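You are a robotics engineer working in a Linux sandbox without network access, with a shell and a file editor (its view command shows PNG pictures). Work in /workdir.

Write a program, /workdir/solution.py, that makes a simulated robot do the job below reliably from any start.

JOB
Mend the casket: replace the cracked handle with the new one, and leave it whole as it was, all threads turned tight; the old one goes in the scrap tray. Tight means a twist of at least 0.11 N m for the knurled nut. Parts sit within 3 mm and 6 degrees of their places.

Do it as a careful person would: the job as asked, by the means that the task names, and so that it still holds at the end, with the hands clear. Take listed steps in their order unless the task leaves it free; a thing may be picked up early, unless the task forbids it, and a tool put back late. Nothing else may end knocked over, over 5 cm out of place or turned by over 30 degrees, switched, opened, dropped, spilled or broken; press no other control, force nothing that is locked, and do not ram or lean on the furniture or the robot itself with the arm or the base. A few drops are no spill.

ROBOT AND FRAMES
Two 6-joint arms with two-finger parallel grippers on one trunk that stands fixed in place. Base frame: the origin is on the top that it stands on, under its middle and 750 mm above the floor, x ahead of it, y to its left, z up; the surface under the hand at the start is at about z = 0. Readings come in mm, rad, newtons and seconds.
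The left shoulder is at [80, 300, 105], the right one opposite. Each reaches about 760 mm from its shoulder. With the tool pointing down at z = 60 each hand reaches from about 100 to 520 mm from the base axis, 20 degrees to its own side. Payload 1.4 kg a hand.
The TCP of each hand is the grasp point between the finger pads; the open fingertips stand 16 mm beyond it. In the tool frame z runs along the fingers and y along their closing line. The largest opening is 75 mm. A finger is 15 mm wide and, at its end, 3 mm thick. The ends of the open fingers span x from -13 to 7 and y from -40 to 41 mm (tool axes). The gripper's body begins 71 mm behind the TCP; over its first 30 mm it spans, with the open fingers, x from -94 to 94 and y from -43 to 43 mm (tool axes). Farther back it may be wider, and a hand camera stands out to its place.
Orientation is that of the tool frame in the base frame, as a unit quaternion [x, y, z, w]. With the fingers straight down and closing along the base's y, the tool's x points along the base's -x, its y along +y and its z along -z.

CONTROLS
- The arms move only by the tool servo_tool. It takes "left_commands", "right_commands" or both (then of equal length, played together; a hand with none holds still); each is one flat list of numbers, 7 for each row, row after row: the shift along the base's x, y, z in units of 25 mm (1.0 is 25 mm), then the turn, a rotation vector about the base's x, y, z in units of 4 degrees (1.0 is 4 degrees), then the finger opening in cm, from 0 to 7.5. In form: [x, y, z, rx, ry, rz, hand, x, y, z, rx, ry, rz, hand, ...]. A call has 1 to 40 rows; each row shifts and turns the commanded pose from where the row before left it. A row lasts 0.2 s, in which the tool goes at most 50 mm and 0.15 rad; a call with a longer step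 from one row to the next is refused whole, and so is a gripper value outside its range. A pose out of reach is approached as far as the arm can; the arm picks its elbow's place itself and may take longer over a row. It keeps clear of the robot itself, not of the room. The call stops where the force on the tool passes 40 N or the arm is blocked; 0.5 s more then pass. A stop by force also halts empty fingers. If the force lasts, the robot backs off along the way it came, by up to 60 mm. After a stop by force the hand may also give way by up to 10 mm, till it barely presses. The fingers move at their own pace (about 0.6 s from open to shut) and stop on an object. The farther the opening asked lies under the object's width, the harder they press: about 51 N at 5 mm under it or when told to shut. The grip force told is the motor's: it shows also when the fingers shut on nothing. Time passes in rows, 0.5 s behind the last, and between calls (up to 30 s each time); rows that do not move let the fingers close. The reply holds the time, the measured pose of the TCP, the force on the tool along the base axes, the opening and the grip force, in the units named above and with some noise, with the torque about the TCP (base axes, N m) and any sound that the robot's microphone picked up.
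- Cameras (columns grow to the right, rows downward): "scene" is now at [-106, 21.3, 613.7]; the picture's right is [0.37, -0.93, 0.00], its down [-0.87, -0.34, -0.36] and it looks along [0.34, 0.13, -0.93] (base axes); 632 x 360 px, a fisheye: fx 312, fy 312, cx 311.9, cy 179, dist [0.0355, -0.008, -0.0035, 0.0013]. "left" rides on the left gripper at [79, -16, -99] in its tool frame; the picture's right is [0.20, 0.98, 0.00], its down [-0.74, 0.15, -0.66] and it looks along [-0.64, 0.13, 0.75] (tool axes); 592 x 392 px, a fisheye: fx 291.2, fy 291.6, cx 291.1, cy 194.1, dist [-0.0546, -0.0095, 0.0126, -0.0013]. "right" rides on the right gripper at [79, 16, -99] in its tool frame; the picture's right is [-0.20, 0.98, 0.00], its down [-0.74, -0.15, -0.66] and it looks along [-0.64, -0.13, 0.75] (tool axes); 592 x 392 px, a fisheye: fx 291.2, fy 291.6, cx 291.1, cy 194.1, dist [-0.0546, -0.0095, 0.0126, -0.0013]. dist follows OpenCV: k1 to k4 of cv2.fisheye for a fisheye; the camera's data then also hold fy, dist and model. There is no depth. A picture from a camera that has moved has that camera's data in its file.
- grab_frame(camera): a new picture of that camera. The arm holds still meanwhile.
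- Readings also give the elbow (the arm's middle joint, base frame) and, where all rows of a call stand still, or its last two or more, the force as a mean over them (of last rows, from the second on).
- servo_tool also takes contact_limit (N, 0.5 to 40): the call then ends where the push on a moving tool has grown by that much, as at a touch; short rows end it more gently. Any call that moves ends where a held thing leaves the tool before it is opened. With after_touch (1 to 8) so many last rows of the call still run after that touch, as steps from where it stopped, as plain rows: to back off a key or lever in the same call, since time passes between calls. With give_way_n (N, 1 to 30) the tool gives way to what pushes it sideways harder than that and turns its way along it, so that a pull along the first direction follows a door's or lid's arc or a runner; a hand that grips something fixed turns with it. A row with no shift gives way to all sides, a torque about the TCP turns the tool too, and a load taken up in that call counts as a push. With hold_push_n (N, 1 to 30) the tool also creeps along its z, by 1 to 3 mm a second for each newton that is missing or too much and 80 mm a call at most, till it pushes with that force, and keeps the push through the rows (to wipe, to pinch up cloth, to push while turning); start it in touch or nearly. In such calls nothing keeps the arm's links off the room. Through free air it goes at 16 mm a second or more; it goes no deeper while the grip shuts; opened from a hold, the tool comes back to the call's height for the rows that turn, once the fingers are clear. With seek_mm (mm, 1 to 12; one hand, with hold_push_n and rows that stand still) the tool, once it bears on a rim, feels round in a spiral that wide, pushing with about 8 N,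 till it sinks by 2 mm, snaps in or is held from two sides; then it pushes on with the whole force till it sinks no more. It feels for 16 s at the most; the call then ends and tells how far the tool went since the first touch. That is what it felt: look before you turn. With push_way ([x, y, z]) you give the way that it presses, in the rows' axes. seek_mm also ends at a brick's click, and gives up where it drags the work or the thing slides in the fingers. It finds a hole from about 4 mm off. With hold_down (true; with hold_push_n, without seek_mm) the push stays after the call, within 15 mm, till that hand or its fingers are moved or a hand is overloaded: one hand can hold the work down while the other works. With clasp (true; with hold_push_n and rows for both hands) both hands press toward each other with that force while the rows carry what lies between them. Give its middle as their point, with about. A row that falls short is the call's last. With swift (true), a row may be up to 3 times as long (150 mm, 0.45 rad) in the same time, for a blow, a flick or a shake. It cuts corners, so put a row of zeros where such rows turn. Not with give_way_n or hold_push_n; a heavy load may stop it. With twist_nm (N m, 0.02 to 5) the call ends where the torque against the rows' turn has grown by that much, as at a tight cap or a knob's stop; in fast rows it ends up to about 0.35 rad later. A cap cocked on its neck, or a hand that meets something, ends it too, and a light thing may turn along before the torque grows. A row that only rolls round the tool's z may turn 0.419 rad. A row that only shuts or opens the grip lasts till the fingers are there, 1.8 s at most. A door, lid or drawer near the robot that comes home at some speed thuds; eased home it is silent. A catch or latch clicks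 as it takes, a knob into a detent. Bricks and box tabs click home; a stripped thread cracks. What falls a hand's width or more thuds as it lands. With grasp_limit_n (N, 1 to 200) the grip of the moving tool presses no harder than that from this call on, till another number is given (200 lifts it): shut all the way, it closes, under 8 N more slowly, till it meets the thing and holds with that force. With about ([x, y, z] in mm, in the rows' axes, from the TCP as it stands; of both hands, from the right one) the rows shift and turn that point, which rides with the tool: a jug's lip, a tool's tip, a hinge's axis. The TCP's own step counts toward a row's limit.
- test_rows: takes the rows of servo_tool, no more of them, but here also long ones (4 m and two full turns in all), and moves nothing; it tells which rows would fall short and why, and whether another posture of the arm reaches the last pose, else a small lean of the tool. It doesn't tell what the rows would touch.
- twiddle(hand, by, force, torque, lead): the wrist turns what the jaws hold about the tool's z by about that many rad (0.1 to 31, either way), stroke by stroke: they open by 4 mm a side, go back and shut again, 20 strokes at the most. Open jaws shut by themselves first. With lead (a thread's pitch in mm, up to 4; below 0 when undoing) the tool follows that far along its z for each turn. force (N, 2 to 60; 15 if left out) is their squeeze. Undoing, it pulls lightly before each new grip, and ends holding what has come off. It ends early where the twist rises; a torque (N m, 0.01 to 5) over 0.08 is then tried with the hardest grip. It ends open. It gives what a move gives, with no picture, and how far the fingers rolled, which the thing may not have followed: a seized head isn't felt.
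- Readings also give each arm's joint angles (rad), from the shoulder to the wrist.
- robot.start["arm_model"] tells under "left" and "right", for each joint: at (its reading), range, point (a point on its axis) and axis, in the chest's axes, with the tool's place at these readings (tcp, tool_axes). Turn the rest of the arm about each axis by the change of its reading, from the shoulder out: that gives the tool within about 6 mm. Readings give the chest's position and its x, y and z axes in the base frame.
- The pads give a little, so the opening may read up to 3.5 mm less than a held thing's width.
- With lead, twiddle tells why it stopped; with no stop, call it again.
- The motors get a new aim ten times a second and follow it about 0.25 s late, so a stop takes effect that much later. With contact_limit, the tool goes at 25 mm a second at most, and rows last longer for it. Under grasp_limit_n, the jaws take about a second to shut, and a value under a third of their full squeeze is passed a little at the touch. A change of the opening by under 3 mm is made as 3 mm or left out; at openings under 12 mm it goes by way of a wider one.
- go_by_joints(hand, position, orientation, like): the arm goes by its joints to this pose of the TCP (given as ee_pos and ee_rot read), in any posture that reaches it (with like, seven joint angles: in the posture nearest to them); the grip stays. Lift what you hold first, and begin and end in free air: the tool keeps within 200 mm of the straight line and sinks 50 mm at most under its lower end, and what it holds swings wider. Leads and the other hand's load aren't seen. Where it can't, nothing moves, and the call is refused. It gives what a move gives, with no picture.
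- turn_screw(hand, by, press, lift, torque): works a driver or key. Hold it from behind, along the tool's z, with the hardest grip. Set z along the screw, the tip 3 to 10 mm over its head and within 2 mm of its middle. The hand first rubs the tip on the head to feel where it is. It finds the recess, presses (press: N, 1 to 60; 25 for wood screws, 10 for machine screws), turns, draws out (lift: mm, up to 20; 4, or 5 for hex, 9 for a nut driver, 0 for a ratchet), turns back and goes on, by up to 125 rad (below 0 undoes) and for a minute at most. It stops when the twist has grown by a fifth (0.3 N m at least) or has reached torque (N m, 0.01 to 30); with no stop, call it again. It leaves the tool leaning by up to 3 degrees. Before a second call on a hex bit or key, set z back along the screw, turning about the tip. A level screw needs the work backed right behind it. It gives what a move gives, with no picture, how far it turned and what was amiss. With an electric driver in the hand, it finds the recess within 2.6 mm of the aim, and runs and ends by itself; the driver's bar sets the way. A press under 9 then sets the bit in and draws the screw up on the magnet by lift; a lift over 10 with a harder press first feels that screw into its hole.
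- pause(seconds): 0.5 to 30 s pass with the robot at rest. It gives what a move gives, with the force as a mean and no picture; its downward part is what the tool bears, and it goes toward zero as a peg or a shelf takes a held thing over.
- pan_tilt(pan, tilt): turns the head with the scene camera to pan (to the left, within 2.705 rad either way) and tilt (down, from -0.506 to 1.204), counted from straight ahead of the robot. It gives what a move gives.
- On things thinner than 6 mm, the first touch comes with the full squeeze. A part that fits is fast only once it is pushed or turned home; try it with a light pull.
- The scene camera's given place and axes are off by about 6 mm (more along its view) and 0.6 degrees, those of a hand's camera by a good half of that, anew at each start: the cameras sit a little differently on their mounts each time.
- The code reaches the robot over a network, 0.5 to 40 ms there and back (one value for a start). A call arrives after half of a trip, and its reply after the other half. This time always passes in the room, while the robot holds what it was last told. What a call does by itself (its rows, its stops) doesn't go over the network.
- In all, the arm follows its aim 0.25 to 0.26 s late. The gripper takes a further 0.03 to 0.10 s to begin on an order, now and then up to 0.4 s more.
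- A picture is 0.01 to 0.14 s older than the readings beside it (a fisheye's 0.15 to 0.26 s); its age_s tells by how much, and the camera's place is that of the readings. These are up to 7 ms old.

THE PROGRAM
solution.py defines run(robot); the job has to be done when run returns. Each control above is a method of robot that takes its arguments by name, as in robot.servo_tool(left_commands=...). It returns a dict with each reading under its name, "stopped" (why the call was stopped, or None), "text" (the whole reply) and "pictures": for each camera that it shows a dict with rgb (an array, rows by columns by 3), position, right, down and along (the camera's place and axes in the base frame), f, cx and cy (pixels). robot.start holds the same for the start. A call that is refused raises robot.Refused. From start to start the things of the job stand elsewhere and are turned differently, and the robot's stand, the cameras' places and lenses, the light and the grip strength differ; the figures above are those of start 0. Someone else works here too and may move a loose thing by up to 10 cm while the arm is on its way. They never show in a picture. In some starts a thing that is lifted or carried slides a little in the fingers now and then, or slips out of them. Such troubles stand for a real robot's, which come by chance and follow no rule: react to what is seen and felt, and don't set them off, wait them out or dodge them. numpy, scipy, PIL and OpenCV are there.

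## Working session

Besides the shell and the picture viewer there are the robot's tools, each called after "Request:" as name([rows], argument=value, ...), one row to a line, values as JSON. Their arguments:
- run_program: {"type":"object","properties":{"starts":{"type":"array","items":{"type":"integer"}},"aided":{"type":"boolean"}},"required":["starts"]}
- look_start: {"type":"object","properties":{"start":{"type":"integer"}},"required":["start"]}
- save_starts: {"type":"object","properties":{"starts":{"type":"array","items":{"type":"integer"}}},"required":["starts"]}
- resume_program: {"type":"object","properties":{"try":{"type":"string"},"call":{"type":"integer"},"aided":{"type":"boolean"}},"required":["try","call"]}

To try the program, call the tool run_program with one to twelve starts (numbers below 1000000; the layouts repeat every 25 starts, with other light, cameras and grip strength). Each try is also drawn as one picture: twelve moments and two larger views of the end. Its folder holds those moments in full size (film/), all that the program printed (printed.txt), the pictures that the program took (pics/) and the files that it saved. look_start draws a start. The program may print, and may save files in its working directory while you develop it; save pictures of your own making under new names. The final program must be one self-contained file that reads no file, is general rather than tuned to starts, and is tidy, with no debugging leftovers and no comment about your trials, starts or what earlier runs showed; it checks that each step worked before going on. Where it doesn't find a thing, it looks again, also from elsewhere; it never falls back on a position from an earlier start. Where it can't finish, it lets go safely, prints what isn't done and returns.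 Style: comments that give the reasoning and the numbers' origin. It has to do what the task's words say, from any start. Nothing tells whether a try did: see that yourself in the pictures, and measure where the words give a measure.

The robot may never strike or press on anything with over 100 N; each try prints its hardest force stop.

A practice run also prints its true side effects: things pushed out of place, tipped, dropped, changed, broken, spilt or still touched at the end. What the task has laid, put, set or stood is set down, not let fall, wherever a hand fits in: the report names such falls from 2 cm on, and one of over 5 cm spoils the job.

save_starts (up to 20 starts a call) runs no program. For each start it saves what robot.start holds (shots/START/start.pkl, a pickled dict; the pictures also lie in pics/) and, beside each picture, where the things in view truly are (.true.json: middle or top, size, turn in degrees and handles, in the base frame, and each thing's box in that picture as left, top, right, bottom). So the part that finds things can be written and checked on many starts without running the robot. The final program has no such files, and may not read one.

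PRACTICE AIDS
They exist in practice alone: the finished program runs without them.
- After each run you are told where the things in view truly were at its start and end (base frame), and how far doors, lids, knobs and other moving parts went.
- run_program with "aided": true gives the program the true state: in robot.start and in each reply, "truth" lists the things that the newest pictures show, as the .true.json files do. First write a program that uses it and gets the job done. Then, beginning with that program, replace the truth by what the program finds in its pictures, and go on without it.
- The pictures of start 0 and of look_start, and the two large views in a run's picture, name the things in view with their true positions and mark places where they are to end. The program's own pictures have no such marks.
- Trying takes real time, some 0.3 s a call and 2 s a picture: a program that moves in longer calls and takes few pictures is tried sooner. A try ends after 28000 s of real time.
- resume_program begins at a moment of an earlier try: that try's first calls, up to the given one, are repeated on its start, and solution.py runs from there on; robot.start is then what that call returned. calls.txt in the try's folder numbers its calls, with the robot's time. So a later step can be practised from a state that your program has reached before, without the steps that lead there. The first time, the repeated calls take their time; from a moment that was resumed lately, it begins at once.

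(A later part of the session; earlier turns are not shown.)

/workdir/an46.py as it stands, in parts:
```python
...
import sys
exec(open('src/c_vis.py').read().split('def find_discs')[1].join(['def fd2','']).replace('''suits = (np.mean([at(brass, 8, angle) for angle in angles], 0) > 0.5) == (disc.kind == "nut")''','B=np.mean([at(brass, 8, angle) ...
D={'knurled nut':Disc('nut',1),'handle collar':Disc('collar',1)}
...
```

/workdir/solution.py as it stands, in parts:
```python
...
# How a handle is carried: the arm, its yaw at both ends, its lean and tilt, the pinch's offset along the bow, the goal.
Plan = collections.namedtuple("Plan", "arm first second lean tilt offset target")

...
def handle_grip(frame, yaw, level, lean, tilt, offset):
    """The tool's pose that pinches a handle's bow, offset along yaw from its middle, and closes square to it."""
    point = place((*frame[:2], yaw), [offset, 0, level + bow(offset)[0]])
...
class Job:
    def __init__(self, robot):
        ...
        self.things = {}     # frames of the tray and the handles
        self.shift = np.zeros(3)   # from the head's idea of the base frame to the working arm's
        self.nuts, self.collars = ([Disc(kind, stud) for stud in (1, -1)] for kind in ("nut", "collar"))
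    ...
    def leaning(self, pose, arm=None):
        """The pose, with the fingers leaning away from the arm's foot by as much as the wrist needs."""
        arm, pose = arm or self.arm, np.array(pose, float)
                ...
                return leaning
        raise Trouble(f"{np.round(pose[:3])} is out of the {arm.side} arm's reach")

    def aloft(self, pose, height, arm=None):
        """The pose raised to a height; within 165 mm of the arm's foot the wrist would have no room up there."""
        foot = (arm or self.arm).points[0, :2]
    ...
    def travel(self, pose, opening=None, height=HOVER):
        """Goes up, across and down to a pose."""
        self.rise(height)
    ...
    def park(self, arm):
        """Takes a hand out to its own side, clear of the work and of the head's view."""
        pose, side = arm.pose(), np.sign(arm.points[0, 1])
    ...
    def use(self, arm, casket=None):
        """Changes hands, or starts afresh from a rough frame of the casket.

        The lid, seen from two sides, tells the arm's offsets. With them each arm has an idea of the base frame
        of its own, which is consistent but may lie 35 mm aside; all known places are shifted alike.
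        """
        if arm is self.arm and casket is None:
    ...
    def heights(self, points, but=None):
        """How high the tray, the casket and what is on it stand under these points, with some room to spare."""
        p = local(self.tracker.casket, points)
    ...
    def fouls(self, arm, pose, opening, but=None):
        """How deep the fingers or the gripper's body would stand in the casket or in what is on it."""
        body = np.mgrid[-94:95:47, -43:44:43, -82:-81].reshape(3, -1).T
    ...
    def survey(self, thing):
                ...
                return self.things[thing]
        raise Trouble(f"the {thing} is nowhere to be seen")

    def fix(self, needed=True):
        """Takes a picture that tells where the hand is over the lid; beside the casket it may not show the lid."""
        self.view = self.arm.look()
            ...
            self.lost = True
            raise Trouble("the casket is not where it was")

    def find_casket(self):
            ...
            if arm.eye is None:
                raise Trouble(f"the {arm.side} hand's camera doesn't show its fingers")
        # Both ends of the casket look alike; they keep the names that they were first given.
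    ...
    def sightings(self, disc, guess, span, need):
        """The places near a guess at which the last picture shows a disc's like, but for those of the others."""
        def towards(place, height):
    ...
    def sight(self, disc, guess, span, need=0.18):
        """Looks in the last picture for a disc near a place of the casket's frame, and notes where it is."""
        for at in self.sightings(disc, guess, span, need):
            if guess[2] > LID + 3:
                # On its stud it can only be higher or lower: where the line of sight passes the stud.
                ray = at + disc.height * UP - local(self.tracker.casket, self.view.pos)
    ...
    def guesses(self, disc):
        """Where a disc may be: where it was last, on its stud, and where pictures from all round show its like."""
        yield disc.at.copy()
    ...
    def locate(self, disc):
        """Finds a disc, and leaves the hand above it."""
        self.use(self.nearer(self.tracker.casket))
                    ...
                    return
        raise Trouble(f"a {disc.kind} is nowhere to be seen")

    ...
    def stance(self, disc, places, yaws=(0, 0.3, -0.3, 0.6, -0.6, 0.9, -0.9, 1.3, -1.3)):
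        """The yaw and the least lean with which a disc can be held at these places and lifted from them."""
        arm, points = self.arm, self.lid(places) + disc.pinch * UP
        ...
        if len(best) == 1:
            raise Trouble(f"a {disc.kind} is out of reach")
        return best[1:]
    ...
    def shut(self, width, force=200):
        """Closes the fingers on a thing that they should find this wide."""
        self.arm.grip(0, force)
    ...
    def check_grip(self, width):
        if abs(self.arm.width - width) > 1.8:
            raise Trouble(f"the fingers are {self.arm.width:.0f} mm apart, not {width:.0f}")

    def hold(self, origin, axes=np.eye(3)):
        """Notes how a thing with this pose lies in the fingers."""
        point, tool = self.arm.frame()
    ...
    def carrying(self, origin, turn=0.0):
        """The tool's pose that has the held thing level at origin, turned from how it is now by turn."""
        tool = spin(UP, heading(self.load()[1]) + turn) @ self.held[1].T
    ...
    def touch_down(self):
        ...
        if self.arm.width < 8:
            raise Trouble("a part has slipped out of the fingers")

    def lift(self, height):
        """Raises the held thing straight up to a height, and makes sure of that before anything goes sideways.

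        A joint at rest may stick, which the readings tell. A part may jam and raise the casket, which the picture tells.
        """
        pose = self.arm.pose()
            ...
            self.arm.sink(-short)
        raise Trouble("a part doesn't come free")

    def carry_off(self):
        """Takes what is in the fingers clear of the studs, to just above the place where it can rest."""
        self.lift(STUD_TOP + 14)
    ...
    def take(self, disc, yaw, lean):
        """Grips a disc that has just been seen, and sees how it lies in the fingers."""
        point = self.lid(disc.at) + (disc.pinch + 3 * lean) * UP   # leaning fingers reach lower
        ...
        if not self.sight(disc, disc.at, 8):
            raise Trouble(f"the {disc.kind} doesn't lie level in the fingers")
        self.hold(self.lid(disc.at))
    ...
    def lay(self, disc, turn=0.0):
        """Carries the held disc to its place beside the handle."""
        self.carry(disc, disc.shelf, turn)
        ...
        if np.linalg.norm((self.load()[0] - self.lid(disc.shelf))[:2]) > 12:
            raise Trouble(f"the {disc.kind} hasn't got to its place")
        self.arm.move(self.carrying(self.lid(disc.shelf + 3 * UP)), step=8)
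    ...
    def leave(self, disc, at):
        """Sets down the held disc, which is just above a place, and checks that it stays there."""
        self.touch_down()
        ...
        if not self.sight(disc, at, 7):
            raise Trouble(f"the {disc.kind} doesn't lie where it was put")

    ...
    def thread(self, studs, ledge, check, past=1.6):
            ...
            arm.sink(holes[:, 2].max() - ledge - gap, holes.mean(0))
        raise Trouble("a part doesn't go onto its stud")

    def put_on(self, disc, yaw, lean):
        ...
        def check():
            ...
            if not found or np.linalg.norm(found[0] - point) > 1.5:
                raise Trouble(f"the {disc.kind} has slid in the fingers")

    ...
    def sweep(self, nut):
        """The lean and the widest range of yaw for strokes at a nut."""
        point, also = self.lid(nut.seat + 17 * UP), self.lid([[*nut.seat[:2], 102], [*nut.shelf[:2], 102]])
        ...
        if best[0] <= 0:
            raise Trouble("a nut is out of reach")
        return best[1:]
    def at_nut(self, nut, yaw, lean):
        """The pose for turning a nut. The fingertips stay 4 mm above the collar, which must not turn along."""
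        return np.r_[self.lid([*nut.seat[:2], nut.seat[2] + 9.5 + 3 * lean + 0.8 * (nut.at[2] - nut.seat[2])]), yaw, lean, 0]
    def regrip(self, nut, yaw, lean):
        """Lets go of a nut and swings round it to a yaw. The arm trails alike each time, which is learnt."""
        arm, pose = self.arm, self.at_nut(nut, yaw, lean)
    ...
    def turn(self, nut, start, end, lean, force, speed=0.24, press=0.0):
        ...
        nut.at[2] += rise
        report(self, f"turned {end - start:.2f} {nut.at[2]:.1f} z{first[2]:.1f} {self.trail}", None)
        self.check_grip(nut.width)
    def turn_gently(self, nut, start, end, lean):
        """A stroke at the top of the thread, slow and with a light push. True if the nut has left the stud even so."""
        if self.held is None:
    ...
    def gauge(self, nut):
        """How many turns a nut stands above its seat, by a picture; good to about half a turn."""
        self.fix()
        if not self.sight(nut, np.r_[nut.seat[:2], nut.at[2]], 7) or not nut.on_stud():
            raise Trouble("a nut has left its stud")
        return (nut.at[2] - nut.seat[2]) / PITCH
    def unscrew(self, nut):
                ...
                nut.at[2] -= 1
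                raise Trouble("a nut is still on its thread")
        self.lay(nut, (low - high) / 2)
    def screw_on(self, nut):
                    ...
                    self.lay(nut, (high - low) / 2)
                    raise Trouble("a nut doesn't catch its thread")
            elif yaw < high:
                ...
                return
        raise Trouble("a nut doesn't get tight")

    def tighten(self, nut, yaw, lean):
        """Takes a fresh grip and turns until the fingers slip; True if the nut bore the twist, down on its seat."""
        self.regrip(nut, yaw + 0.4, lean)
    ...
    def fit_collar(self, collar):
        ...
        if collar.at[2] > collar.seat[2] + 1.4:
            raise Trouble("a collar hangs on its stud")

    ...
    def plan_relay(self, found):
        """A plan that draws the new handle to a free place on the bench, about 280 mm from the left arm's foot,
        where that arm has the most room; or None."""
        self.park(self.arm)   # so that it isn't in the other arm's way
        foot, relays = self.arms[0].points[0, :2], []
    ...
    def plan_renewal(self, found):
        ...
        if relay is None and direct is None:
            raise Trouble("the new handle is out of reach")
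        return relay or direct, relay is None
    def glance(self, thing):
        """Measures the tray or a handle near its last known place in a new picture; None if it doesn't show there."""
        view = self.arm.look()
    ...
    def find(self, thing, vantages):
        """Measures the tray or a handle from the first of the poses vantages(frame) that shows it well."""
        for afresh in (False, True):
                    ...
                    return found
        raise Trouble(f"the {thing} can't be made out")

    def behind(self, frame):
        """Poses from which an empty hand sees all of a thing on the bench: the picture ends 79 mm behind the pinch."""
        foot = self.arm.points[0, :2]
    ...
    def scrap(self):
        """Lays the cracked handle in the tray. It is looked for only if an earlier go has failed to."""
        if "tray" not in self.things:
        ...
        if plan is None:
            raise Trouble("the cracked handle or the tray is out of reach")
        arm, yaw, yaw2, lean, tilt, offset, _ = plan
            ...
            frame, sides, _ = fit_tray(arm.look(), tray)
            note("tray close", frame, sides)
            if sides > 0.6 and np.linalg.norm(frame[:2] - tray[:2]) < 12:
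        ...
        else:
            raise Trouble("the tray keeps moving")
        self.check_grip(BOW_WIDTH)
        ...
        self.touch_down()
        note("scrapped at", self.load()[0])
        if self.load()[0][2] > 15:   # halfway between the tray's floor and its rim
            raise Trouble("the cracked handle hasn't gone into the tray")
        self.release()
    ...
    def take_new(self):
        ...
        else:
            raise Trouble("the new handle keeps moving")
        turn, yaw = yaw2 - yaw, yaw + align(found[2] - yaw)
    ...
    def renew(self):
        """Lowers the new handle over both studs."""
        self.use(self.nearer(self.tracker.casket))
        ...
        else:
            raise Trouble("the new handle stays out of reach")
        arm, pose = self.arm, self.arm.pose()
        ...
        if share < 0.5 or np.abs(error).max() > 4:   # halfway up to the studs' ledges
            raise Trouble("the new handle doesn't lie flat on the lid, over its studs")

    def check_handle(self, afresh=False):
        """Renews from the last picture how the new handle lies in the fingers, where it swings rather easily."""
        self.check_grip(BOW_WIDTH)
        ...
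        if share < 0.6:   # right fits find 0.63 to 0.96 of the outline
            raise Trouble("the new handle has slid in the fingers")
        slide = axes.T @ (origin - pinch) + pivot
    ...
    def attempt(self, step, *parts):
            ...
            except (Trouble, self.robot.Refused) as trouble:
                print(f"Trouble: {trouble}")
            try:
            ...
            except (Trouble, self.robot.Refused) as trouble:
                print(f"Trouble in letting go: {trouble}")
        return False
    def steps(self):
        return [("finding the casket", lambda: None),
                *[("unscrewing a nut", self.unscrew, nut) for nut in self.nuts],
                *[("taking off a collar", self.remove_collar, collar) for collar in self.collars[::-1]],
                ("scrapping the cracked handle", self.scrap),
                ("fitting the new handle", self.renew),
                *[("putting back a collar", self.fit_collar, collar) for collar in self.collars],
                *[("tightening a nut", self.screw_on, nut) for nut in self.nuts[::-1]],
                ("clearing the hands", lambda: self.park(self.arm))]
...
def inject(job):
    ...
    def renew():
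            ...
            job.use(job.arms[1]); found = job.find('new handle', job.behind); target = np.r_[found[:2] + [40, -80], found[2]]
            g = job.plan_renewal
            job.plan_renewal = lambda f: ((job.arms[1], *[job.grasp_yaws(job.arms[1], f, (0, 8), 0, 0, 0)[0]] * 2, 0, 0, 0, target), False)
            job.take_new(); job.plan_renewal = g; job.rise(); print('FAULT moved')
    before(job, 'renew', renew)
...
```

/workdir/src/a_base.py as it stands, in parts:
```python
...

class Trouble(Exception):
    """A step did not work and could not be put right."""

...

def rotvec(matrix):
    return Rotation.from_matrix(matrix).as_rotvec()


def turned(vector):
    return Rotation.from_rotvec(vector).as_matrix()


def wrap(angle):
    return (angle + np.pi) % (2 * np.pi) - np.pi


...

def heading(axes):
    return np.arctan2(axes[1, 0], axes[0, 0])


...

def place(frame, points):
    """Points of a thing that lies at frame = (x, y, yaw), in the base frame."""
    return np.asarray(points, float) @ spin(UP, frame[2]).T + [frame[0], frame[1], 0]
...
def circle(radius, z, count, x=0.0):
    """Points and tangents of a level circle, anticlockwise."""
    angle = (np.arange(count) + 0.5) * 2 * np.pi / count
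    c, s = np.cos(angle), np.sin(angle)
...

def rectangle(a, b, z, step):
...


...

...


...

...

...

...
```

View /workdir/pics/m1.png

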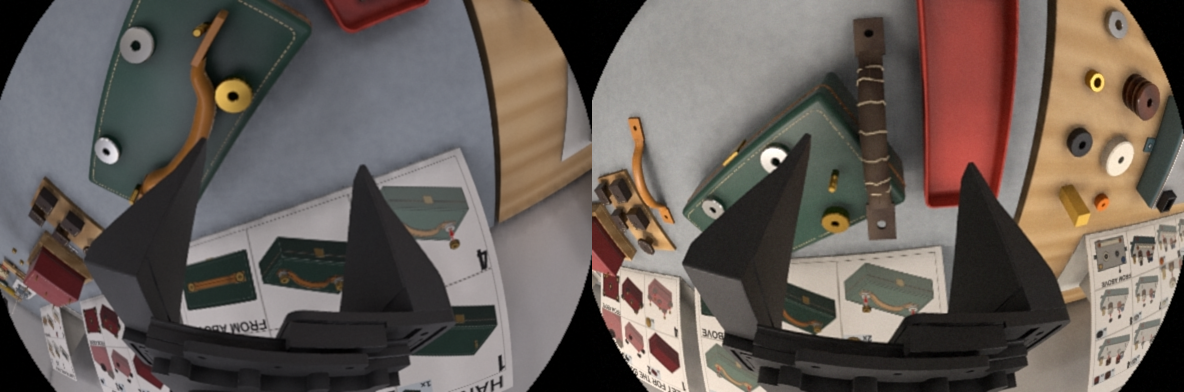

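```bash
cd /workdir; mkdir -p old/v6; cp src/* old/v6/
python3 - <<'E'
def edit(p, pairs):
    s=open(p).read()
    for a,b in pairs:
        assert s.count(a)==1,(p,a,s.count(a)); s=s.replace(a,b)
    open(p,'w').write(s)
s=open('src/a_base.py').read()
head=s[:s.index('class Trouble')]
edit('src/a_base.py',[
(head,'''"""Mends the casket: nuts and collars off, cracked handle into the tray, new handle on, collars and nuts back.

The arms are soft and their readings are some millimetres and degrees off, while the parts fit their studs to within
a millimetre. So the fine work is steered by the hand's camera: the seam round the lid tells where the hand is over
the casket, and the same picture tells how a part lies in the fingers. Every step checks its own result. If that is
wrong, the hand lays down what it holds and the step begins again from a fresh look.

Lengths are in mm and angles in rad. A frame is (x, y, yaw) on the bench; the casket's x runs through its two studs.
"""

import collections
import contextlib
import itertools

import cv2
import numpy as np
from scipy.spatial.transform import Rotation

# The things' shapes, measured in the cameras' pictures. Heights count from the bench.
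CASKET = (112.0, 60.0)        # half length and half width
LID = 62.0                    # height of the lid's top
STITCH = (104.0, 52.0, 7.0)   # half sides and corner radius of the seam round the lid
STUD_X, STUD_TOP = 80.0, 84.0
SHANK = 70.0                  # below its thread a stud is plain, with a ledge that can hold up a part
PITCH = 1.0                   # mm a turn, right-handed
THREAD = 6.0                  # turns from a nut's seat to where it rests loose on the stud's tip
TRAY = (112.5, 40.0, 26.0)    # half length, half width and height
HANDLE = (93.9, 11.9)         # half length and half width
TAB = 5.0                     # thickness of a handle's flat ends
# Middle line of a handle's bow: distance from its middle, height, half width, half thickness.
BOW = np.array([[0, 28, 9, 7], [15, 27, 9, 7], [30, 23.5, 9, 6.5], [40, 19, 9, 6], [48, 13, 9, 5], [61, 3, 9, 2.5]])
BOW_WIDTH = 17.0              # as the fingers read it: 18 when they are upright, 16 when tilted

# How the hands work.
PINCH = 11.0      # things are held this far beyond the TCP, 5 mm short of the fingertips
OPEN = 75.0       # the widest opening, at which the fingers hide least
AJAR = 38.0       # an opening that leaves 6 mm to each side of a nut or a collar
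HOVER = 112.0     # height of the pinch at which the fingertips clear a handle on the lid by 10 mm
CRUISE = 125.0    # the same for a handle in the fingers, whose ends hang 28 mm lower, and the studs
OUTLOOK = 135.0   # from this height the hand's camera takes in the whole lid, or the tray
GRIP = 30         # N on a nut: the pads slip round it at 0.011 N m for each N, so at three times "tight"
TRIES = 4         # goes at a step

UP = np.array([0.0, 0.0, 1.0])
TURN = 2 * np.pi


'''),
('"""A step did not work and could not be put right."""','"""Something is not as the step at hand needs it."""'),
('''def rotvec(matrix):
''','''def rotvec(matrix):
    """The rotation vector of a rotation matrix."""
'''),
('''def turned(vector):
''','''def turned(vector):
    """The rotation matrix of a rotation vector."""
'''),
('''def wrap(angle):
    return (angle + np.pi) % (2 * np.pi) - np.pi''','''def wrap(angle):
    """The same direction, within half a turn of zero."""
    return (angle + np.pi) % TURN - np.pi'''),
('''def heading(axes):
''','''def heading(axes):
    """The yaw of a thing with these axes."""
'''),
('''def place(frame, points):
    """Points of a thing that lies at frame = (x, y, yaw), in the base frame."""''','''def tool_angles(axes, near):
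    """The inverse of tool_axes, with the yaw that is nearest to a given one."""
    yaw, pitch, tilt = Rotation.from_matrix(axes @ np.diag([-1.0, 1.0, -1.0])).as_euler("ZYX")
    return near + wrap(yaw - near), -pitch, tilt


def place(frame, points):
    """Points of a thing that lies at a frame, in the base frame."""'''),
('* 2 * np.pi / count','* TURN / count'),
('''def rectangle(a, b, z, step):
''','''def rectangle(a, b, z, step):
    """Points and tangents round a level rectangle with half sides a and b, anticlockwise."""
'''),
('''def join(*outlines):
    return tuple(np.vstack(each) for each in zip(*outlines))
''','''def join(*outlines):
    """Several outlines as one."""
    return tuple(np.vstack(each) for each in zip(*outlines))


def bow(x):
    """Height, half width and half thickness of a handle's bow at x from its middle."""
    return [np.interp(np.abs(x), BOW[:, 0], column) for column in BOW[:, 1:].T]
'''),
('''"""How surely each pixel has the colour, 0 to 1. Ramps end short of the things' own hues."""''',
 '''"""How surely each pixel has the colour, 0 to 1. The ramps end short of the things' own (red, yellow) hues."""'''),
('''    def stretch(self, angle):
''','''    def stretch(self, angle):
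        """The factor by which OpenCV's fisheye model stretches an angle off the axis."""
'''),
('''    def pixels(self, points):
''','''    def pixels(self, points):
        """Where points of the base frame appear in the picture."""
'''),
('''    grid = np.resize(flat, (len(flat) // 256 + 1, 256, 2))''','''    grid = np.resize(flat, (len(flat) // 256 + 1, 256, 2))   # remap takes no side longer than 32767'''),
('''    """Tries a shape at every place within span of centre: the image is to be high at the inside points
    and low at the outside ones. Gives the best frame (x, y, yaw) and the difference of the two means."""''',
'''    """Tries a shape at every place within span of centre; gives the best frame and its score.

    The score is the image's mean at the inside points less that at the outside ones.
    """'''),
('''    pixel. Gives x and, for each point, whether such an edge lies on it and whether the point is in sight at all.
''','''    pixel; each round looks one of the reaches (pixels) to both sides. Gives x and, for each point, whether such an
    edge lies on it and whether the point is in sight at all.
'''),
])
edit('src/b_arm.py',[
('''    BAND = np.array([6, 18, 17, 12, 12, 16]) * 1e-3   # rad: how far each joint typically lags behind a slow aim
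    JOINTS = [0, 1, 3, 4, 5, 6]                     # the third of the seven listed joints is a dummy
''','''    JOINTS = [0, 1, 3, 4, 5, 6]                       # the third of the seven listed joints is a dummy
    BAND = np.array([6, 18, 17, 12, 12, 16]) * 1e-3   # how far each joint typically lags behind a slow aim
'''),
('''        self.eye = None
''','''        self.eye = None                                 # the camera's place and axes in the tool frame
'''),
('self.opening = 75.0','self.opening = OPEN'),
('''    def pose(self):
        point, axes = self.frame()
        yaw, pitch, tilt = Rotation.from_matrix(axes @ np.diag([-1.0, 1.0, -1.0])).as_euler("ZYX")
        return np.r_[point, self.bearing(point) + wrap(yaw - self.bearing(point)), -pitch, tilt]

    def rows(self, aims):
''','''    def pose(self):
        """The same as a pose."""
        point, axes = self.frame()
        return np.r_[point, tool_angles(axes, self.bearing(point))]

    def rows(self, aims):
        """The rows that lead the robot from the present aim through these, in its units of 25 mm, 4 degrees and cm."""
'''),
('''        try:
            self.read(self.robot.go_by_joints(hand=self.side, position=pos.tolist(),
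                                              orientation=Rotation.from_matrix(axes).as_quat().tolist(),
                                              like=self.reply[self.side + "_joint angles"]))
        except self.robot.Refused as refusal:   # the readings still lead each move to its goal
            print(f"The {self.side} arm's aim stays as it is: {refusal}")
''','''        with contextlib.suppress(self.robot.Refused):   # even then the readings lead each move to its goal
            self.read(self.robot.go_by_joints(hand=self.side, position=pos.tolist(),
                                              orientation=Rotation.from_matrix(axes).as_quat().tolist(),
                                              like=self.reply[self.side + "_joint angles"]))
'''),
('''"""Joint angles along the straight way between two poses, eased in and out."""''','''"""Joint angles along the straight way between two poses, at most step and turn apart, eased in and out."""'''),
('''        """Goes through the poses on straight ways, by at most step mm and turn rad a row."""''','''        """Goes through the poses on straight ways; the steps stay a quarter under the robot's limits for a row."""'''),
('''        """Edges all joints on until the tool is roughly at the pose; the shoulder alone mends the height."""''',
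'''        """Edges all joints on until the tool is within a degree and so many mm of the pose.

        The shoulder alone then mends the height.
        """'''),
('''            note("nudge", k, error, "drift", drift * 1e3)''','''            note("nudge", k, error, "drift", drift * 1e3)  #D'''),
('''"band", round(band * 1e3))''','''"band", round(band * 1e3))  #D'''),
('''    def mount(self, view, offsets):
''','''    def mount(self, view, offsets):
        """Puts a view's camera where it would be with these joint offsets."""
'''),
])
s=open('src/c_vis.py').read()
edit('src/c_vis.py',[
(s[s.index("# Middle line of a handle's bow"):s.index('def spot(')],'\n'),
("# ---------------------------------------------------------------- the handles, the tray and the casket from afar\n\n\n","# ---------------------------------------------------------------- the handles, the tray and the casket from afar\n\n"),
('''    # The mount is off by up to about 10 mm: first try a grid of shifts for dark fingers on a lighter ground.''',
 '''    # The mount is off by up to about 10 mm: first try a grid of shifts for dark fingers on a lighter ground.
    # Where the ground is dark too no edge shows, so a good half of the outline has to do.'''),
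('''    crest = (curve < -0.025)''','''    # A crest curves down sharply across the line, and its top lies within the pixel.
    crest = (curve < -0.025)'''),
('''    def casket(self):
''','''    def casket(self):
        """The casket's frame."""
'''),
('''        # A right fit has 300 to 800 pixels on the seam, few left over, and surprises by a chi square under 20.
''','''        # The seam in sight is 300 to 800 pixels long. A right fit leaves few stitches over, and its surprise, a
        # chi square of nine unknowns, passes 30 less than once in a thousand times.
'''),
('''        self.quality = keep.sum(), strays.sum(), surprise, np.sqrt(prior[0, 0])''','''        self.quality = keep.sum(), strays.sum(), surprise, np.sqrt(prior[0, 0])  #D'''),
('''        rays = view.rays(pixels[:, None] + [[0, 0], [1, 0], [0, 1]])

        def on_lid(x, rays):
''','''        rays = view.rays(pixels[:, None] + [[0, 0], [1, 0], [0, 1]])

        def on_lid(x, rays):
            """Where the rays meet the lid, in the casket's frame, if x is the state."""
'''),
('''    """Looks for a thing within span of centre; gives its frame, good to some 10 mm, or None."""
''','''    """Looks for a thing within span of centre; gives its frame, good to some 10 mm, or None.

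    Points well inside its outline are to have its colour, and points 8 to 10 mm outside are not. In full view that
    would score 1; less is asked, since parts on the casket and in the tray, shade and the fingers all take some off.
    """
'''),
('''        inside = np.vstack([rectangle(104, 52, LID, 20)[0]''','''        inside = np.vstack([rectangle(*STITCH[:2], LID, 20)[0]'''),
('''    frame, score = search(view, image, inside, outside, np.array(centre, float), span, np.radians(np.arange(0, 180, 4)))
    spot.score = score
''','''    yaws = np.radians(np.arange(0, 180, 4))
    frame, score = search(view, image, inside, outside, np.array(centre, float), span, yaws)
    spot.score = score  #D
'''),
('''    points, tangents = polyline([(63, -11.9), (93.9, -11.9), (93.9, 11.9), (63, 11.9)], TAB, 2.5)
''','''    a, b = HANDLE
    points, tangents = polyline([(63, -b), (a, -b), (a, b), (63, b)], TAB, 2.5)   # the bow leaves the flat ends at 63
'''),
('''    def pose(x):
        return origin''','''    def pose(x):
        """The handle shifted by x[:3] and turned by x[3:], in its own axes."""
        return origin'''),
('''    return *pose(x), on.sum() / max(shown.sum(), 70)''','''    return *pose(x), on.sum() / max(shown.sum(), 70)   # half of the outline counts as due, however much is hidden'''),
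(s[s.index('    side, end = np.abs(rim'):s.index('def measure(')],'''    side, end = np.abs(rim[:, 0]) < TRAY[0] - 8, np.abs(rim[:, 1]) < TRAY[1] - 8   # clear of the round corners

    def outline(x):
        return place(x, rim) + x[3] * UP, along @ spin(UP, x[2]).T

    x, on, shown = fit_outline(view, view.share("red"), outline, np.r_[frame, 0], [8, 8, 0.05, 1], (20, 10, 5, 3), 0.05)
    ends = [on[each].sum() / max(shown[each].sum(), 10) for each in (end & (rim[:, 0] < 0), end & (rim[:, 0] > 0))]
    return x[:3], on[side].sum() / max(shown[side].sum(), 40), max(ends)


'''),
('''    note("measure", thing, level, round(spot.score, 2), round(share, 2), np.array(found))
    return np.array(found) if share > 0.6 else None''','''    note("measure", thing, level, round(spot.score, 2), round(share, 2), np.array(found))  #D
    return np.array(found) if share > FITS else None'''),
('''def spot(view''','''FITS = 0.6   # share of an outline that has to be found: a wrong pose meets one flank or one end at the most


def spot(view'''),
('''    that end in an edge outward and inward. From close by they score over 0.35 and other things under 0.25.
    Gives the middles of their undersides, the best first.
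''','''    that end in an edge outward and inward. A flawless ring would score 1, a real one in free view scores about 0.6,
    and between the fingers about 0.4. Gives the middles of their undersides, the best first.
'''),
('''    cell, rim = 0.5, 30
''','''    cell, rim = 0.5, 30   # the picture is laid flat on a grid of half a mm, with 15 mm to spare all round
'''),
('''    def at(image, radius, angle):
''','''    def at(image, radius, angle):
        """For every middle on the grid, the image's value at this point of a ring round it."""
'''),
('''    def differ(a, b):
''','''    def differ(a, b):
        """How unlike two colours are, 0 to 1; a third brighter or darker is a clear edge."""
'''),
('''if tops.any() else score.max()''','''if tops.any() else score.max()  #D'''),
])
E
sed -n '/^class Disc/,/^    def survey/p' src/d_job.py | head -5; awk 'length>120 && !/#D$/{print FILENAME": "FNR": "length}' src/[a-d]*.py
```

```text
class Disc:
    """A nut or a collar. Its places are those of the middle of its underside, in the casket's frame."""

    def __init__(self, kind, stud):
        self.kind = kind
src/d_job.py: 82: 125
src/d_job.py: 203: 122
src/d_job.py: 259: 130
src/d_job.py: 309: 121
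src/d_job.py: 397: 125
src/d_job.py: 463: 125
src/d_job.py: 479: 123
src/d_job.py: 599: 127
src/d_job.py: 606: 130
src/d_job.py: 639: 125
src/d_job.py: 700: 127
src/d_job.py: 722: 132
src/d_job.py: 832: 125
```

```bash
cd /workdir; cat > src/d_job.py <<'E'


# ---------------------------------------------------------------- the job

# How a handle is carried: the arm, its yaw at both ends, its lean and tilt, the pinch's offset along the bow, the goal.
Plan = collections.namedtuple("Plan", "arm first second lean tilt offset target")


class Disc:
    """A nut or a collar. Its places are those of the middle of its underside, in the casket's frame."""

    def __init__(self, kind, stud):
        self.kind = kind
        # Height; width as the fingers read it; radii at which the flat of its top ends; height of the pinch.
        self.height, self.width, self.face, self.bore, self.pinch = {
            "nut": (13.0, 23.6, 11.2, 4.2, 8.0), "collar": (8.0, 25.4, 12.0, 4.6, 6.5)}[kind]
        self.seat = np.array([stud * STUD_X, 0, LID + TAB + (8 if kind == "nut" else 0)])   # a nut sits on its collar
        # It waits on the lid, beside the handle: a short, low way, and the seam tells exactly where it is.
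        self.shelf = np.array([stud * 50.0, 38 if kind == "nut" else -38, LID])
        self.at = self.seat.copy()

    def on_stud(self):
        """Whether it was last seen on its stud."""
        return np.linalg.norm(self.at[:2] - self.seat[:2]) < 3 and self.at[2] > LID + 3


def handle_grip(frame, yaw, level, lean, tilt, offset):
    """The tool's pose that pinches a handle's bow, offset along yaw from its middle, and closes square to it."""
    point = place((*frame[:2], yaw), [offset, 0, level + bow(offset)[0]])
    fall = (bow(offset - 4)[0] - bow(offset + 4)[0]) / 8
    return np.r_[point, yaw - np.arctan((np.sin(lean) + fall * np.cos(lean)) * np.tan(tilt)), lean, tilt]


class Job:
    """What is known of the things, and the steps that are done with them."""

    def __init__(self, robot):
        self.robot = robot
        self.arms = [Arm(robot, side) for side in ("left", "right")]
        self.arm = self.arms[0]    # the one at work
        self.lost = True           # whether the casket has to be looked for
        self.things = {}           # frames of the tray and the handles
        self.shift = np.zeros(3)   # from the head's idea of the base frame to the working arm's
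        self.nuts, self.collars = ([Disc(kind, stud) for stud in (1, -1)] for kind in ("nut", "collar"))
        self.held = None           # origin and axes of what is in the fingers, from the pinch point in the tool's axes
        self.rest = None           # a pose at which that could be laid down
        self.view = None           # the last picture of the lid
        self.drawn = False         # whether the new handle has been drawn to a handier place
        self.trail = np.zeros(3)   # how far the arm stays behind when it swings round a nut

    # ------------------------------------------------------------ getting about

    @property
    def tracker(self):
        """The working arm's tracker."""
        return self.arm.tracker

    def lid(self, point):
        """A point of the casket's frame, in the base frame."""
        return place(self.tracker.casket, point)

    def leaning(self, pose, arm=None):
        """The pose, with the fingers leaning away from the arm's foot by as much as the wrist needs."""
        arm, pose = arm or self.arm, np.array(pose, float)
        out = arm.bearing(pose) - pose[3]
        for extra in np.arange(0, 0.8, 0.05):
            leaning = pose + np.r_[0, 0, 0, 0, np.cos(out), np.sin(out)] * extra
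            if arm.room(leaning) > 0.06:   # room for a joint's aim to lead it
                return leaning
        raise Trouble(f"{np.round(pose[:3])} is out of the {arm.side} arm's reach")

    def aloft(self, pose, height, arm=None):
        """The pose raised to a height; within 165 mm of the arm's foot the wrist would have no room up there."""
        foot = (arm or self.arm).points[0, :2]
        radius = np.linalg.norm(pose[:2] - foot)
        return self.leaning(np.r_[foot + (pose[:2] - foot) * max(165 / radius, 1), height, pose[3:]], arm)

    def rise(self, height=HOVER):
        """Lifts the hand to a height, straight up for the first 30 mm, where the fingers stand between things."""
        pose = self.arm.pose()
        if pose[2] < height - 6:
            free = self.leaning(pose + [0, 0, min(height - pose[2], 30), 0, 0, 0])
            self.arm.move(free, self.aloft(pose, height), step=15)

    def travel(self, pose, opening=None, height=HOVER):
        """Goes up, across and down to a pose."""
        self.rise(height)
        above = [self.aloft(pose, height)] if pose[2] < height - 6 else []
        self.arm.move(*above, self.leaning(pose), opening=opening)

    def park(self, arm):
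        """Takes a hand out to its own side, clear of the work and of the head's view."""
        pose, side = arm.pose(), np.sign(arm.points[0, 1])
        away = np.r_[arm.points[0, :2] + [230, 110 * side], 170, 0.45 * side, 0.2, 0]
        if np.linalg.norm(away[:3] - pose[:3]) > 25:
            arm.move(self.leaning(np.r_[pose[:2], max(pose[2], OUTLOOK), pose[3:]], arm), away)

    def clear_hands(self):
        """Takes both hands out of the way."""
        for arm in self.arms:
            self.park(arm)

    def use(self, arm, casket=None):
        """Changes hands, or starts afresh from a rough frame of the casket.

        The lid, seen from two sides, tells the arm's offsets. With them each arm has an idea of the base frame
        of its own, which is consistent but may lie a few cm aside; all known places are shifted alike.
        """
        if arm is self.arm and casket is None:
            return
        casket = self.tracker.casket.copy() if casket is None else casket
        if arm is not self.arm:
            self.park(self.arm)
        self.arm, self.lost = arm, True
        self.tracker.guess(casket)
        for turn in (0.5, -0.5):
            foot, bearing = arm.points[0, :2], arm.bearing(self.tracker.casket)
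            radius = min(np.linalg.norm(self.tracker.casket[:2] - foot), 420)   # farther out the hand must lean much
            self.travel(np.r_[place((*foot, bearing), [radius, 0, OUTLOOK]), bearing + turn, 0, 0], OPEN)
            self.fix()
        shift = np.r_[self.tracker.casket[:2] - casket[:2], 0]
        self.things = {name: frame + shift for name, frame in self.things.items()}
        self.shift, self.lost = self.shift + shift, False

    def nearer(self, point):
        """The left arm works, unless a point is both beyond its easy reach of 470 mm and nearer to the right one."""
        left, right = (np.linalg.norm(point[:2] - arm.points[0, :2]) for arm in self.arms)
        return self.arms[int(left > max(right, 470))]

    def heights(self, points, but=None):
        """How high the tray, the casket and what is on it stand under these points, with some room to spare."""
        p = local(self.tracker.casket, points)
        z, width, depth = bow(p[:, 0])
        top = np.where(box_distance(p, *CASKET) < 2, LID, -10)
        if "tray" in self.things:
            on_rim = np.abs(box_distance(local(self.things["tray"], points), *TRAY[:2])) < 10
            top = np.where(on_rim, TRAY[2] + 8, top)
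        top = np.where((np.abs(p[:, 1]) < width + 2) & (np.abs(p[:, 0]) < 62), LID + z + depth, top)
        top = np.where(np.hypot(np.abs(p[:, 0]) - STUD_X, p[:, 1]) < 5, STUD_TOP, top)
        for disc in self.nuts + self.collars:
            if disc is not but:
                near = np.linalg.norm(p[:, :2] - disc.at[:2], axis=1) < 15.5
                top = np.where(near, np.maximum(top, disc.at[2] + disc.height), top)
        return top

    def fouls(self, arm, pose, opening, but=None):
        """How deep the fingers or the gripper's body would stand in the casket or in what is on it."""
        body = np.mgrid[-94:95:47, -43:44:43, 0:1].reshape(3, -1).T - (71 + PINCH) * UP   # its face, as described
        points = np.vstack([*arm.fingers(opening), body]) @ tool_axes(*pose[3:]).T + pose[:3]
        return max((self.heights(points, but) - points[:, 2]).max(), 0)

    # ------------------------------------------------------------ seeing

    def survey(self, thing):
        """Looks for a thing with the head's camera, and notes where the tray and the new handle are as well."""
        self.clear_hands()
        # First where the left arm reaches with ease, then to both sides and as far as either arm could get.
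        for pan, span in ((0.0, (200, 360)), (0.6, (250, 480)), (-0.6, (250, 480))):
            self.robot.pan_tilt(pan=pan, tilt=1.2)
            self.robot.pause(seconds=0.5)
            view = View(self.robot.grab_frame(camera="scene")["pictures"]["scene"])
            frames = {name: spot(view, name, (280, 110), span) for name in {thing, "tray", "new handle"}}
            note("survey", frames)  #D
            if frames[thing] is not None:
                self.things.update({name: frame + self.shift for name, frame in frames.items() if frame is not None})
                return self.things[thing]
        raise Trouble(f"the {thing} is nowhere to be seen")

    def fix(self, needed=True):
        """Takes a picture that tells where the hand is over the lid; beside the casket it may not show the lid."""
        self.view = self.arm.look()
        found = self.tracker.update(self.view)
        report(self, None, found)  #D
        if needed and not found:
            self.lost = True
            raise Trouble("the casket is not where it was")

    def find_eyes(self):
        """Finds out how the cameras sit on the hands."""
        for arm in self.arms:
            reply = self.robot.start
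            for _ in range(4):
                arm.eye = arm.eye or find_eye(View(reply["pictures"][arm.side]), arm.side, reply)
                if arm.eye:
                    break
                # The fingers may stand out better against another ground.
                arm.move(arm.pose() + [-30, 0, 0, 0.3, 0, 0], opening=OPEN)
                reply = {**self.robot.pause(seconds=0.5), **self.robot.grab_frame(camera=arm.side)}
            else:
                raise Trouble(f"the {arm.side} hand's camera doesn't show its fingers")

    def find_casket(self):
        """Finds the casket with the head's camera, and then exactly with a hand's."""
        known = self.tracker.casket.copy()
        frame = self.survey("casket")
        self.find_eyes()
        # Both ends of the casket look alike; they keep the names that they were first given.
        self.use(self.nearer(frame), np.r_[frame[:2], known[2] + align(frame[2] - known[2])])

    def over(self, point, yaw, lean):
        """Brings the fingers, ajar, above a point of the casket's frame; a picture checks that."""
        for _ in range(3):
            self.travel(np.r_[self.lid([*point[:2], HOVER]), yaw, lean, 0], AJAR)
            self.fix(box_distance(point, *CASKET) < 2)
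            if np.linalg.norm(self.arm.frame()[0][:2] - self.lid(point)[:2]) < 8:
                return

    def sightings(self, disc, guess, span, need):
        """The places near a guess at which the last picture shows a disc's like, but for those of the others."""
        def towards(at, height):
            ray = self.lid(at) + height * UP - self.view.pos
            return ray / np.linalg.norm(ray)

        others = [towards(other.at, other.height) for other in self.nuts + self.collars
                  if other is not disc and other.kind == disc.kind]
        places = [local(self.tracker.casket, at) for at in find_discs(self.view, disc, self.lid(guess), span, need)]
        note("sight", disc.kind, np.array(places[:4]).ravel(), find_discs.score)  #D
        return [at for at in places if all(np.linalg.norm(towards(at, disc.height) - other) > 0.04 for other in others)]

    def sight(self, disc, guess, span, need=0.18):
        """Looks in the last picture for a disc near a place of the casket's frame, and notes where it is.

        Where it is known to be, half of the score that it has between the fingers will do.
        """
        for at in self.sightings(disc, guess, span, need):
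            if guess[2] > LID + 3:
                # On its stud it can only be higher or lower: where the line of sight passes the stud.
                ray = at + disc.height * UP - local(self.tracker.casket, self.view.pos)
                at = at + ray * ((disc.seat - at)[:2] @ ray[:2]) / (ray[:2] @ ray[:2])
                note("on stud", at)  #D
                if np.linalg.norm(at[:2] - disc.seat[:2]) > 2.5 or at[2] < disc.seat[2] - 3:
                    continue
            disc.at = at
            return True
        return False

    def guesses(self, disc):
        """Where a disc may be: where it was last, on its stud, and where pictures from all round show its like."""
        yield disc.at.copy()
        yield disc.seat + 4 * UP
        centre = self.lid([0, 0, 0])
        bearing = self.arm.bearing(centre)
        for ahead, aside, turn in ((-40, 0, 0), (20, 90, -0.6), (20, -90, 0.6), (90, 0, 0), (-100, 0, 0.5)):
            try:
                self.travel(np.r_[place((*centre[:2], bearing), [ahead, aside, 150]), bearing + turn, 0, 0], OPEN)
            except Trouble:
                continue
            self.fix(False)
            # Here most of the full score is asked, lest a handle's end or a spare part be taken for it.
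            on_lid = [at for at in self.sightings(disc, LID * UP, 115, 0.48) if box_distance(at, *CASKET) < 0]
            beside = [at for at in self.sightings(disc, 0 * UP, 230, 0.48) if 10 < box_distance(at, *CASKET) < 130]
            yield from on_lid[:2] + beside[:2]

    def locate(self, disc):
        """Finds a disc, and leaves the hand above it."""
        self.use(self.nearer(self.tracker.casket))
        for guess in self.guesses(disc):
            if np.linalg.norm(self.lid(guess)[:2] - self.arm.points[0, :2]) < 540:   # the reach of leaning fingers
                self.over(guess, *self.stance(disc, [guess]))
                if self.sight(disc, guess, 9, 0.26):
                    return
        raise Trouble(f"a {disc.kind} is nowhere to be seen")

    def glance(self, thing):
        """Measures the tray or a handle near its last known place in a new picture; None if it doesn't show there."""
        view = self.arm.look()
        for level in (0,) if thing == "tray" else (LID, 0):
            found = measure(view, thing, self.things[thing], level)
            if found is not None and (level == 0 or box_distance(local(self.tracker.casket, found[:3]), *CASKET) < -15):
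                self.things[thing] = found[:3]
                return found
        return None

    def find(self, thing, vantages):
        """Measures the tray or a handle from the first of the poses vantages(frame) that shows it well."""
        for afresh in (False, True):
            if afresh or thing not in self.things:
                self.rise(OUTLOOK)
                self.survey(thing)
            for pose in vantages(self.things[thing]):
                self.travel(pose, OPEN if self.held is None else None, CRUISE)
                found = self.glance(thing)
                if found is not None:
                    return found
        raise Trouble(f"the {thing} can't be made out")

    def behind(self, frame):
        """Poses from which an empty hand sees all of a thing on the bench: the picture ends 79 mm behind the pinch."""
        foot = self.arm.points[0, :2]
        radius = np.clip(np.linalg.norm(frame[:2] - foot) - 60, 110, 400)
        for turn, aside in ((0, 0), (0.5, -0.15), (-0.5, 0.15)):
            bearing = self.arm.bearing(frame) + aside
            yield np.r_[place((*foot, bearing), [radius, 0, OUTLOOK]), bearing + turn, 0, 0]

    # ------------------------------------------------------------ holding

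    def reach_down(self, pose):
        """Comes down slowly to a pose among the things."""
        self.arm.move(pose, step=8)
        self.arm.settle(pose, 2.0)

    def shut(self, width, force=200):
        """Closes the fingers on a thing that they should find this wide."""
        self.arm.grip(0, force)
        self.check_grip(width)

    def check_grip(self, width):
        """Makes sure that the fingers hold a thing of this width; a collar and a nut differ by 1.8 mm."""
        if abs(self.arm.width - width) > 1.8:
            raise Trouble(f"the fingers are {self.arm.width:.0f} mm apart, not {width:.0f}")

    def hold(self, origin, axes=np.eye(3)):
        """Notes how a thing with this pose lies in the fingers."""
        point, tool = self.arm.frame()
        self.held = tool.T @ (origin - point), tool.T @ axes

    def load(self):
        """The origin and the axes of the thing in the fingers."""
        point, tool = self.arm.frame()
        return point + tool @ self.held[0], tool @ self.held[1]

    def carrying(self, origin, turn=0.0):
        """The tool's pose that has the held thing level at origin, turned from how it is now by turn."""
        tool = spin(UP, heading(self.load()[1]) + turn) @ self.held[1].T
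        return np.r_[origin - tool @ self.held[0], tool_angles(tool, self.arm.pose()[3] + turn)]

    def lift(self, height):
        """Raises the held thing straight up to a height, and makes sure of that before anything goes sideways.

        A joint at rest may stick, which the readings tell; a part may jam and raise the casket, which a picture does.
        """
        pose = self.arm.pose()
        self.arm.move(self.leaning(pose + [0, 0, max(height - self.load()[0][2], 0), 0, 0, 0]), step=6)
        for _ in range(3):
            self.fix(box_distance(local(self.tracker.casket, pose[:3]), *STITCH) < 0)
            short = height - self.load()[0][2]
            if short < 3:
                return
            self.arm.sink(-short)
        raise Trouble("a part doesn't come free")

    def carry_off(self):
        """Takes what is in the fingers clear of the studs, to just above the place where it can rest."""
        self.lift(STUD_TOP + 14)
        self.travel(self.rest + [0, 0, 5, 0, 0, 0], height=CRUISE)

    def touch_down(self):
        """Lowers the held thing, 3 mm at a time, until it goes no farther."""
        for _ in range(40):
            if self.arm.sink(3) < 1.2:
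                break
        if self.arm.width < 8:
            raise Trouble("a part has slipped out of the fingers")

    def release(self):
        """Lets go. The push is taken off first, or the fingertips would drop onto what is under them."""
        self.arm.send([self.arm.slack()])
        self.arm.grip(np.clip(self.arm.width + 13, 36, OPEN))
        self.held = self.rest = None

    def thread(self, studs, ledge, check, past=1.6):
        """Lowers the held part so far past a ledge of the studs: their tips, or the tops of their shanks.

        A hole has 0.9 mm of play, and a part that bears on a ledge doesn't slide, for the wrist is softer than
        the friction. So it is lined up in the air, lowered with a light push, and lifted for another go if it
        stays up; later goes try a little to each side. check() renews how the part lies in the fingers.
        """
        arm, gap = self.arm, 1 + len(studs)   # a handle is never quite level, so it keeps a wider gap
        middle = np.array([np.mean(studs), 0, ledge + gap])

        def state():
            """Where the holes are, and the turn that would line them up with the studs."""
            origin, axes = self.load()
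            turn = align(self.tracker.casket[2] - heading(axes)) * (len(studs) - 1)
            return origin + np.outer(studs - middle[0], axes[:, 0]), turn

        off = np.inf
        for aside in (*np.zeros((2, 3)), *circle(0.55, 0, 5)[0][[0, 2, 4, 1, 3]], *circle(0.9, 0, 4)[0]):
            if off > 1.5 or len(studs) > 1:
                pose = self.carrying(self.lid(middle + UP), state()[1])
                arm.move(pose, step=4)
                arm.settle(pose, 3.0, 1.5)
            for _ in range(6):
                self.fix()
                check()
                holes, turn = state()
                high, way = holes[:, 2].min() - middle[2], arm.descent(holes.mean(0))
                error = self.lid(middle + aside) - holes.mean(0) + (high + gap) * way / way[2]
                note("error", error, round(turn * STUD_X, 2), holes[:, 2])  #D
                off = np.hypot(*error[:2]) + STUD_X * abs(turn)
                if abs(high) > 1.3:
                    arm.sink(high, holes.mean(0))
                elif off < 0.15 + 0.22 * len(studs):   # about as near as a nudge can get
                    break
                arm.nudge(holes.mean(0), error, turn, ledge == STUD_TOP)
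            holes = state()[0]
            if off > 1.5 or np.ptp(holes[:, 2]) > 3:
                continue
            # The hole that is nearer to the shoulder comes down the least.
            nearest = min(holes, key=lambda hole: np.linalg.norm(hole - arm.points[1]))
            arm.sink(min(holes[:, 2].max(), nearest[2] + 2) - ledge + 3.0, nearest)
            self.fix()
            check()
            holes = state()[0]
            note("ledge", ledge, "aside", aside[:2], local(self.tracker.casket, holes).ravel())  #D
            if holes[:, 2].max() < ledge - past:
                return
            arm.sink(holes[:, 2].max() - ledge - gap, holes.mean(0))
        raise Trouble("a part doesn't go onto its stud")

    # ------------------------------------------------------------ carrying nuts and collars

    def stance(self, disc, places):
        """The yaw and the least lean with which a disc can be held at these places and lifted from them."""
        arm, points = self.arm, self.lid(places) + disc.pinch * UP
        best = (np.inf,)
        for lean, turn in itertools.product(np.arange(0, 0.56, 0.07), (0, 0.3, -0.3, 0.6, -0.6, 0.9, -0.9, 1.3, -1.3)):
            yaw, cost = arm.bearing(points.mean(0)) + turn, 10 * lean + abs(turn)
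            poses = [np.r_[point + 3 * lean * UP, yaw, lean, 0] for point in points]
            lifted = [np.r_[pose[:2], STUD_TOP + 18, pose[3:]] for pose in poses]
            if cost < best[0] and min(map(arm.room, poses + lifted)) > 0.1:
                # A nut on its stud stands free above all else.
                cost += sum(self.fouls(arm, pose, AJAR, disc) for pose in poses if pose[2] < STUD_TOP - 4)
                best = min(best, (cost, yaw, lean))
        if len(best) == 1:
            raise Trouble(f"a {disc.kind} is out of reach")
        return best[1:]

    def take(self, disc, yaw, lean):
        """Grips a disc that has just been seen, and sees how it lies in the fingers."""
        if abs(self.arm.pose()[3] - yaw) > 0.1:
            self.over(disc.at, yaw, lean)
        point = self.lid(disc.at) + (disc.pinch + 3 * lean) * UP   # leaning fingers reach lower
        self.reach_down(np.r_[point, yaw, lean, 0])
        self.shut(disc.width)
        self.fix(disc.at[2] > LID - 3)
        if not self.sight(disc, disc.at, 8):
            raise Trouble(f"the {disc.kind} doesn't lie level in the fingers")
        self.hold(self.lid(disc.at))
        note("held", self.held[0])  #D

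    def carry(self, disc, target, turn=0.0):
        """Lifts the held disc 8 mm clear of all that is in its way and takes it above a place of the casket's frame."""
        way = (np.linspace(self.load()[0], self.lid(target), 30)[:, None] + circle(14, 0, 12)[0]).reshape(-1, 3)
        height = max(self.heights(way, disc).max(), STUD_TOP) + 8
        self.lift(height)
        self.check_grip(disc.width)
        self.rest, disc.at = self.carrying(self.lid(disc.shelf), turn), disc.shelf.copy()
        self.arm.move(self.carrying(np.r_[self.lid(target)[:2], height], turn), step=12)
        self.check_grip(disc.width)

    def leave(self, disc, at):
        """Sets down the held disc, which is just above a place, and checks that it stays there."""
        self.touch_down()
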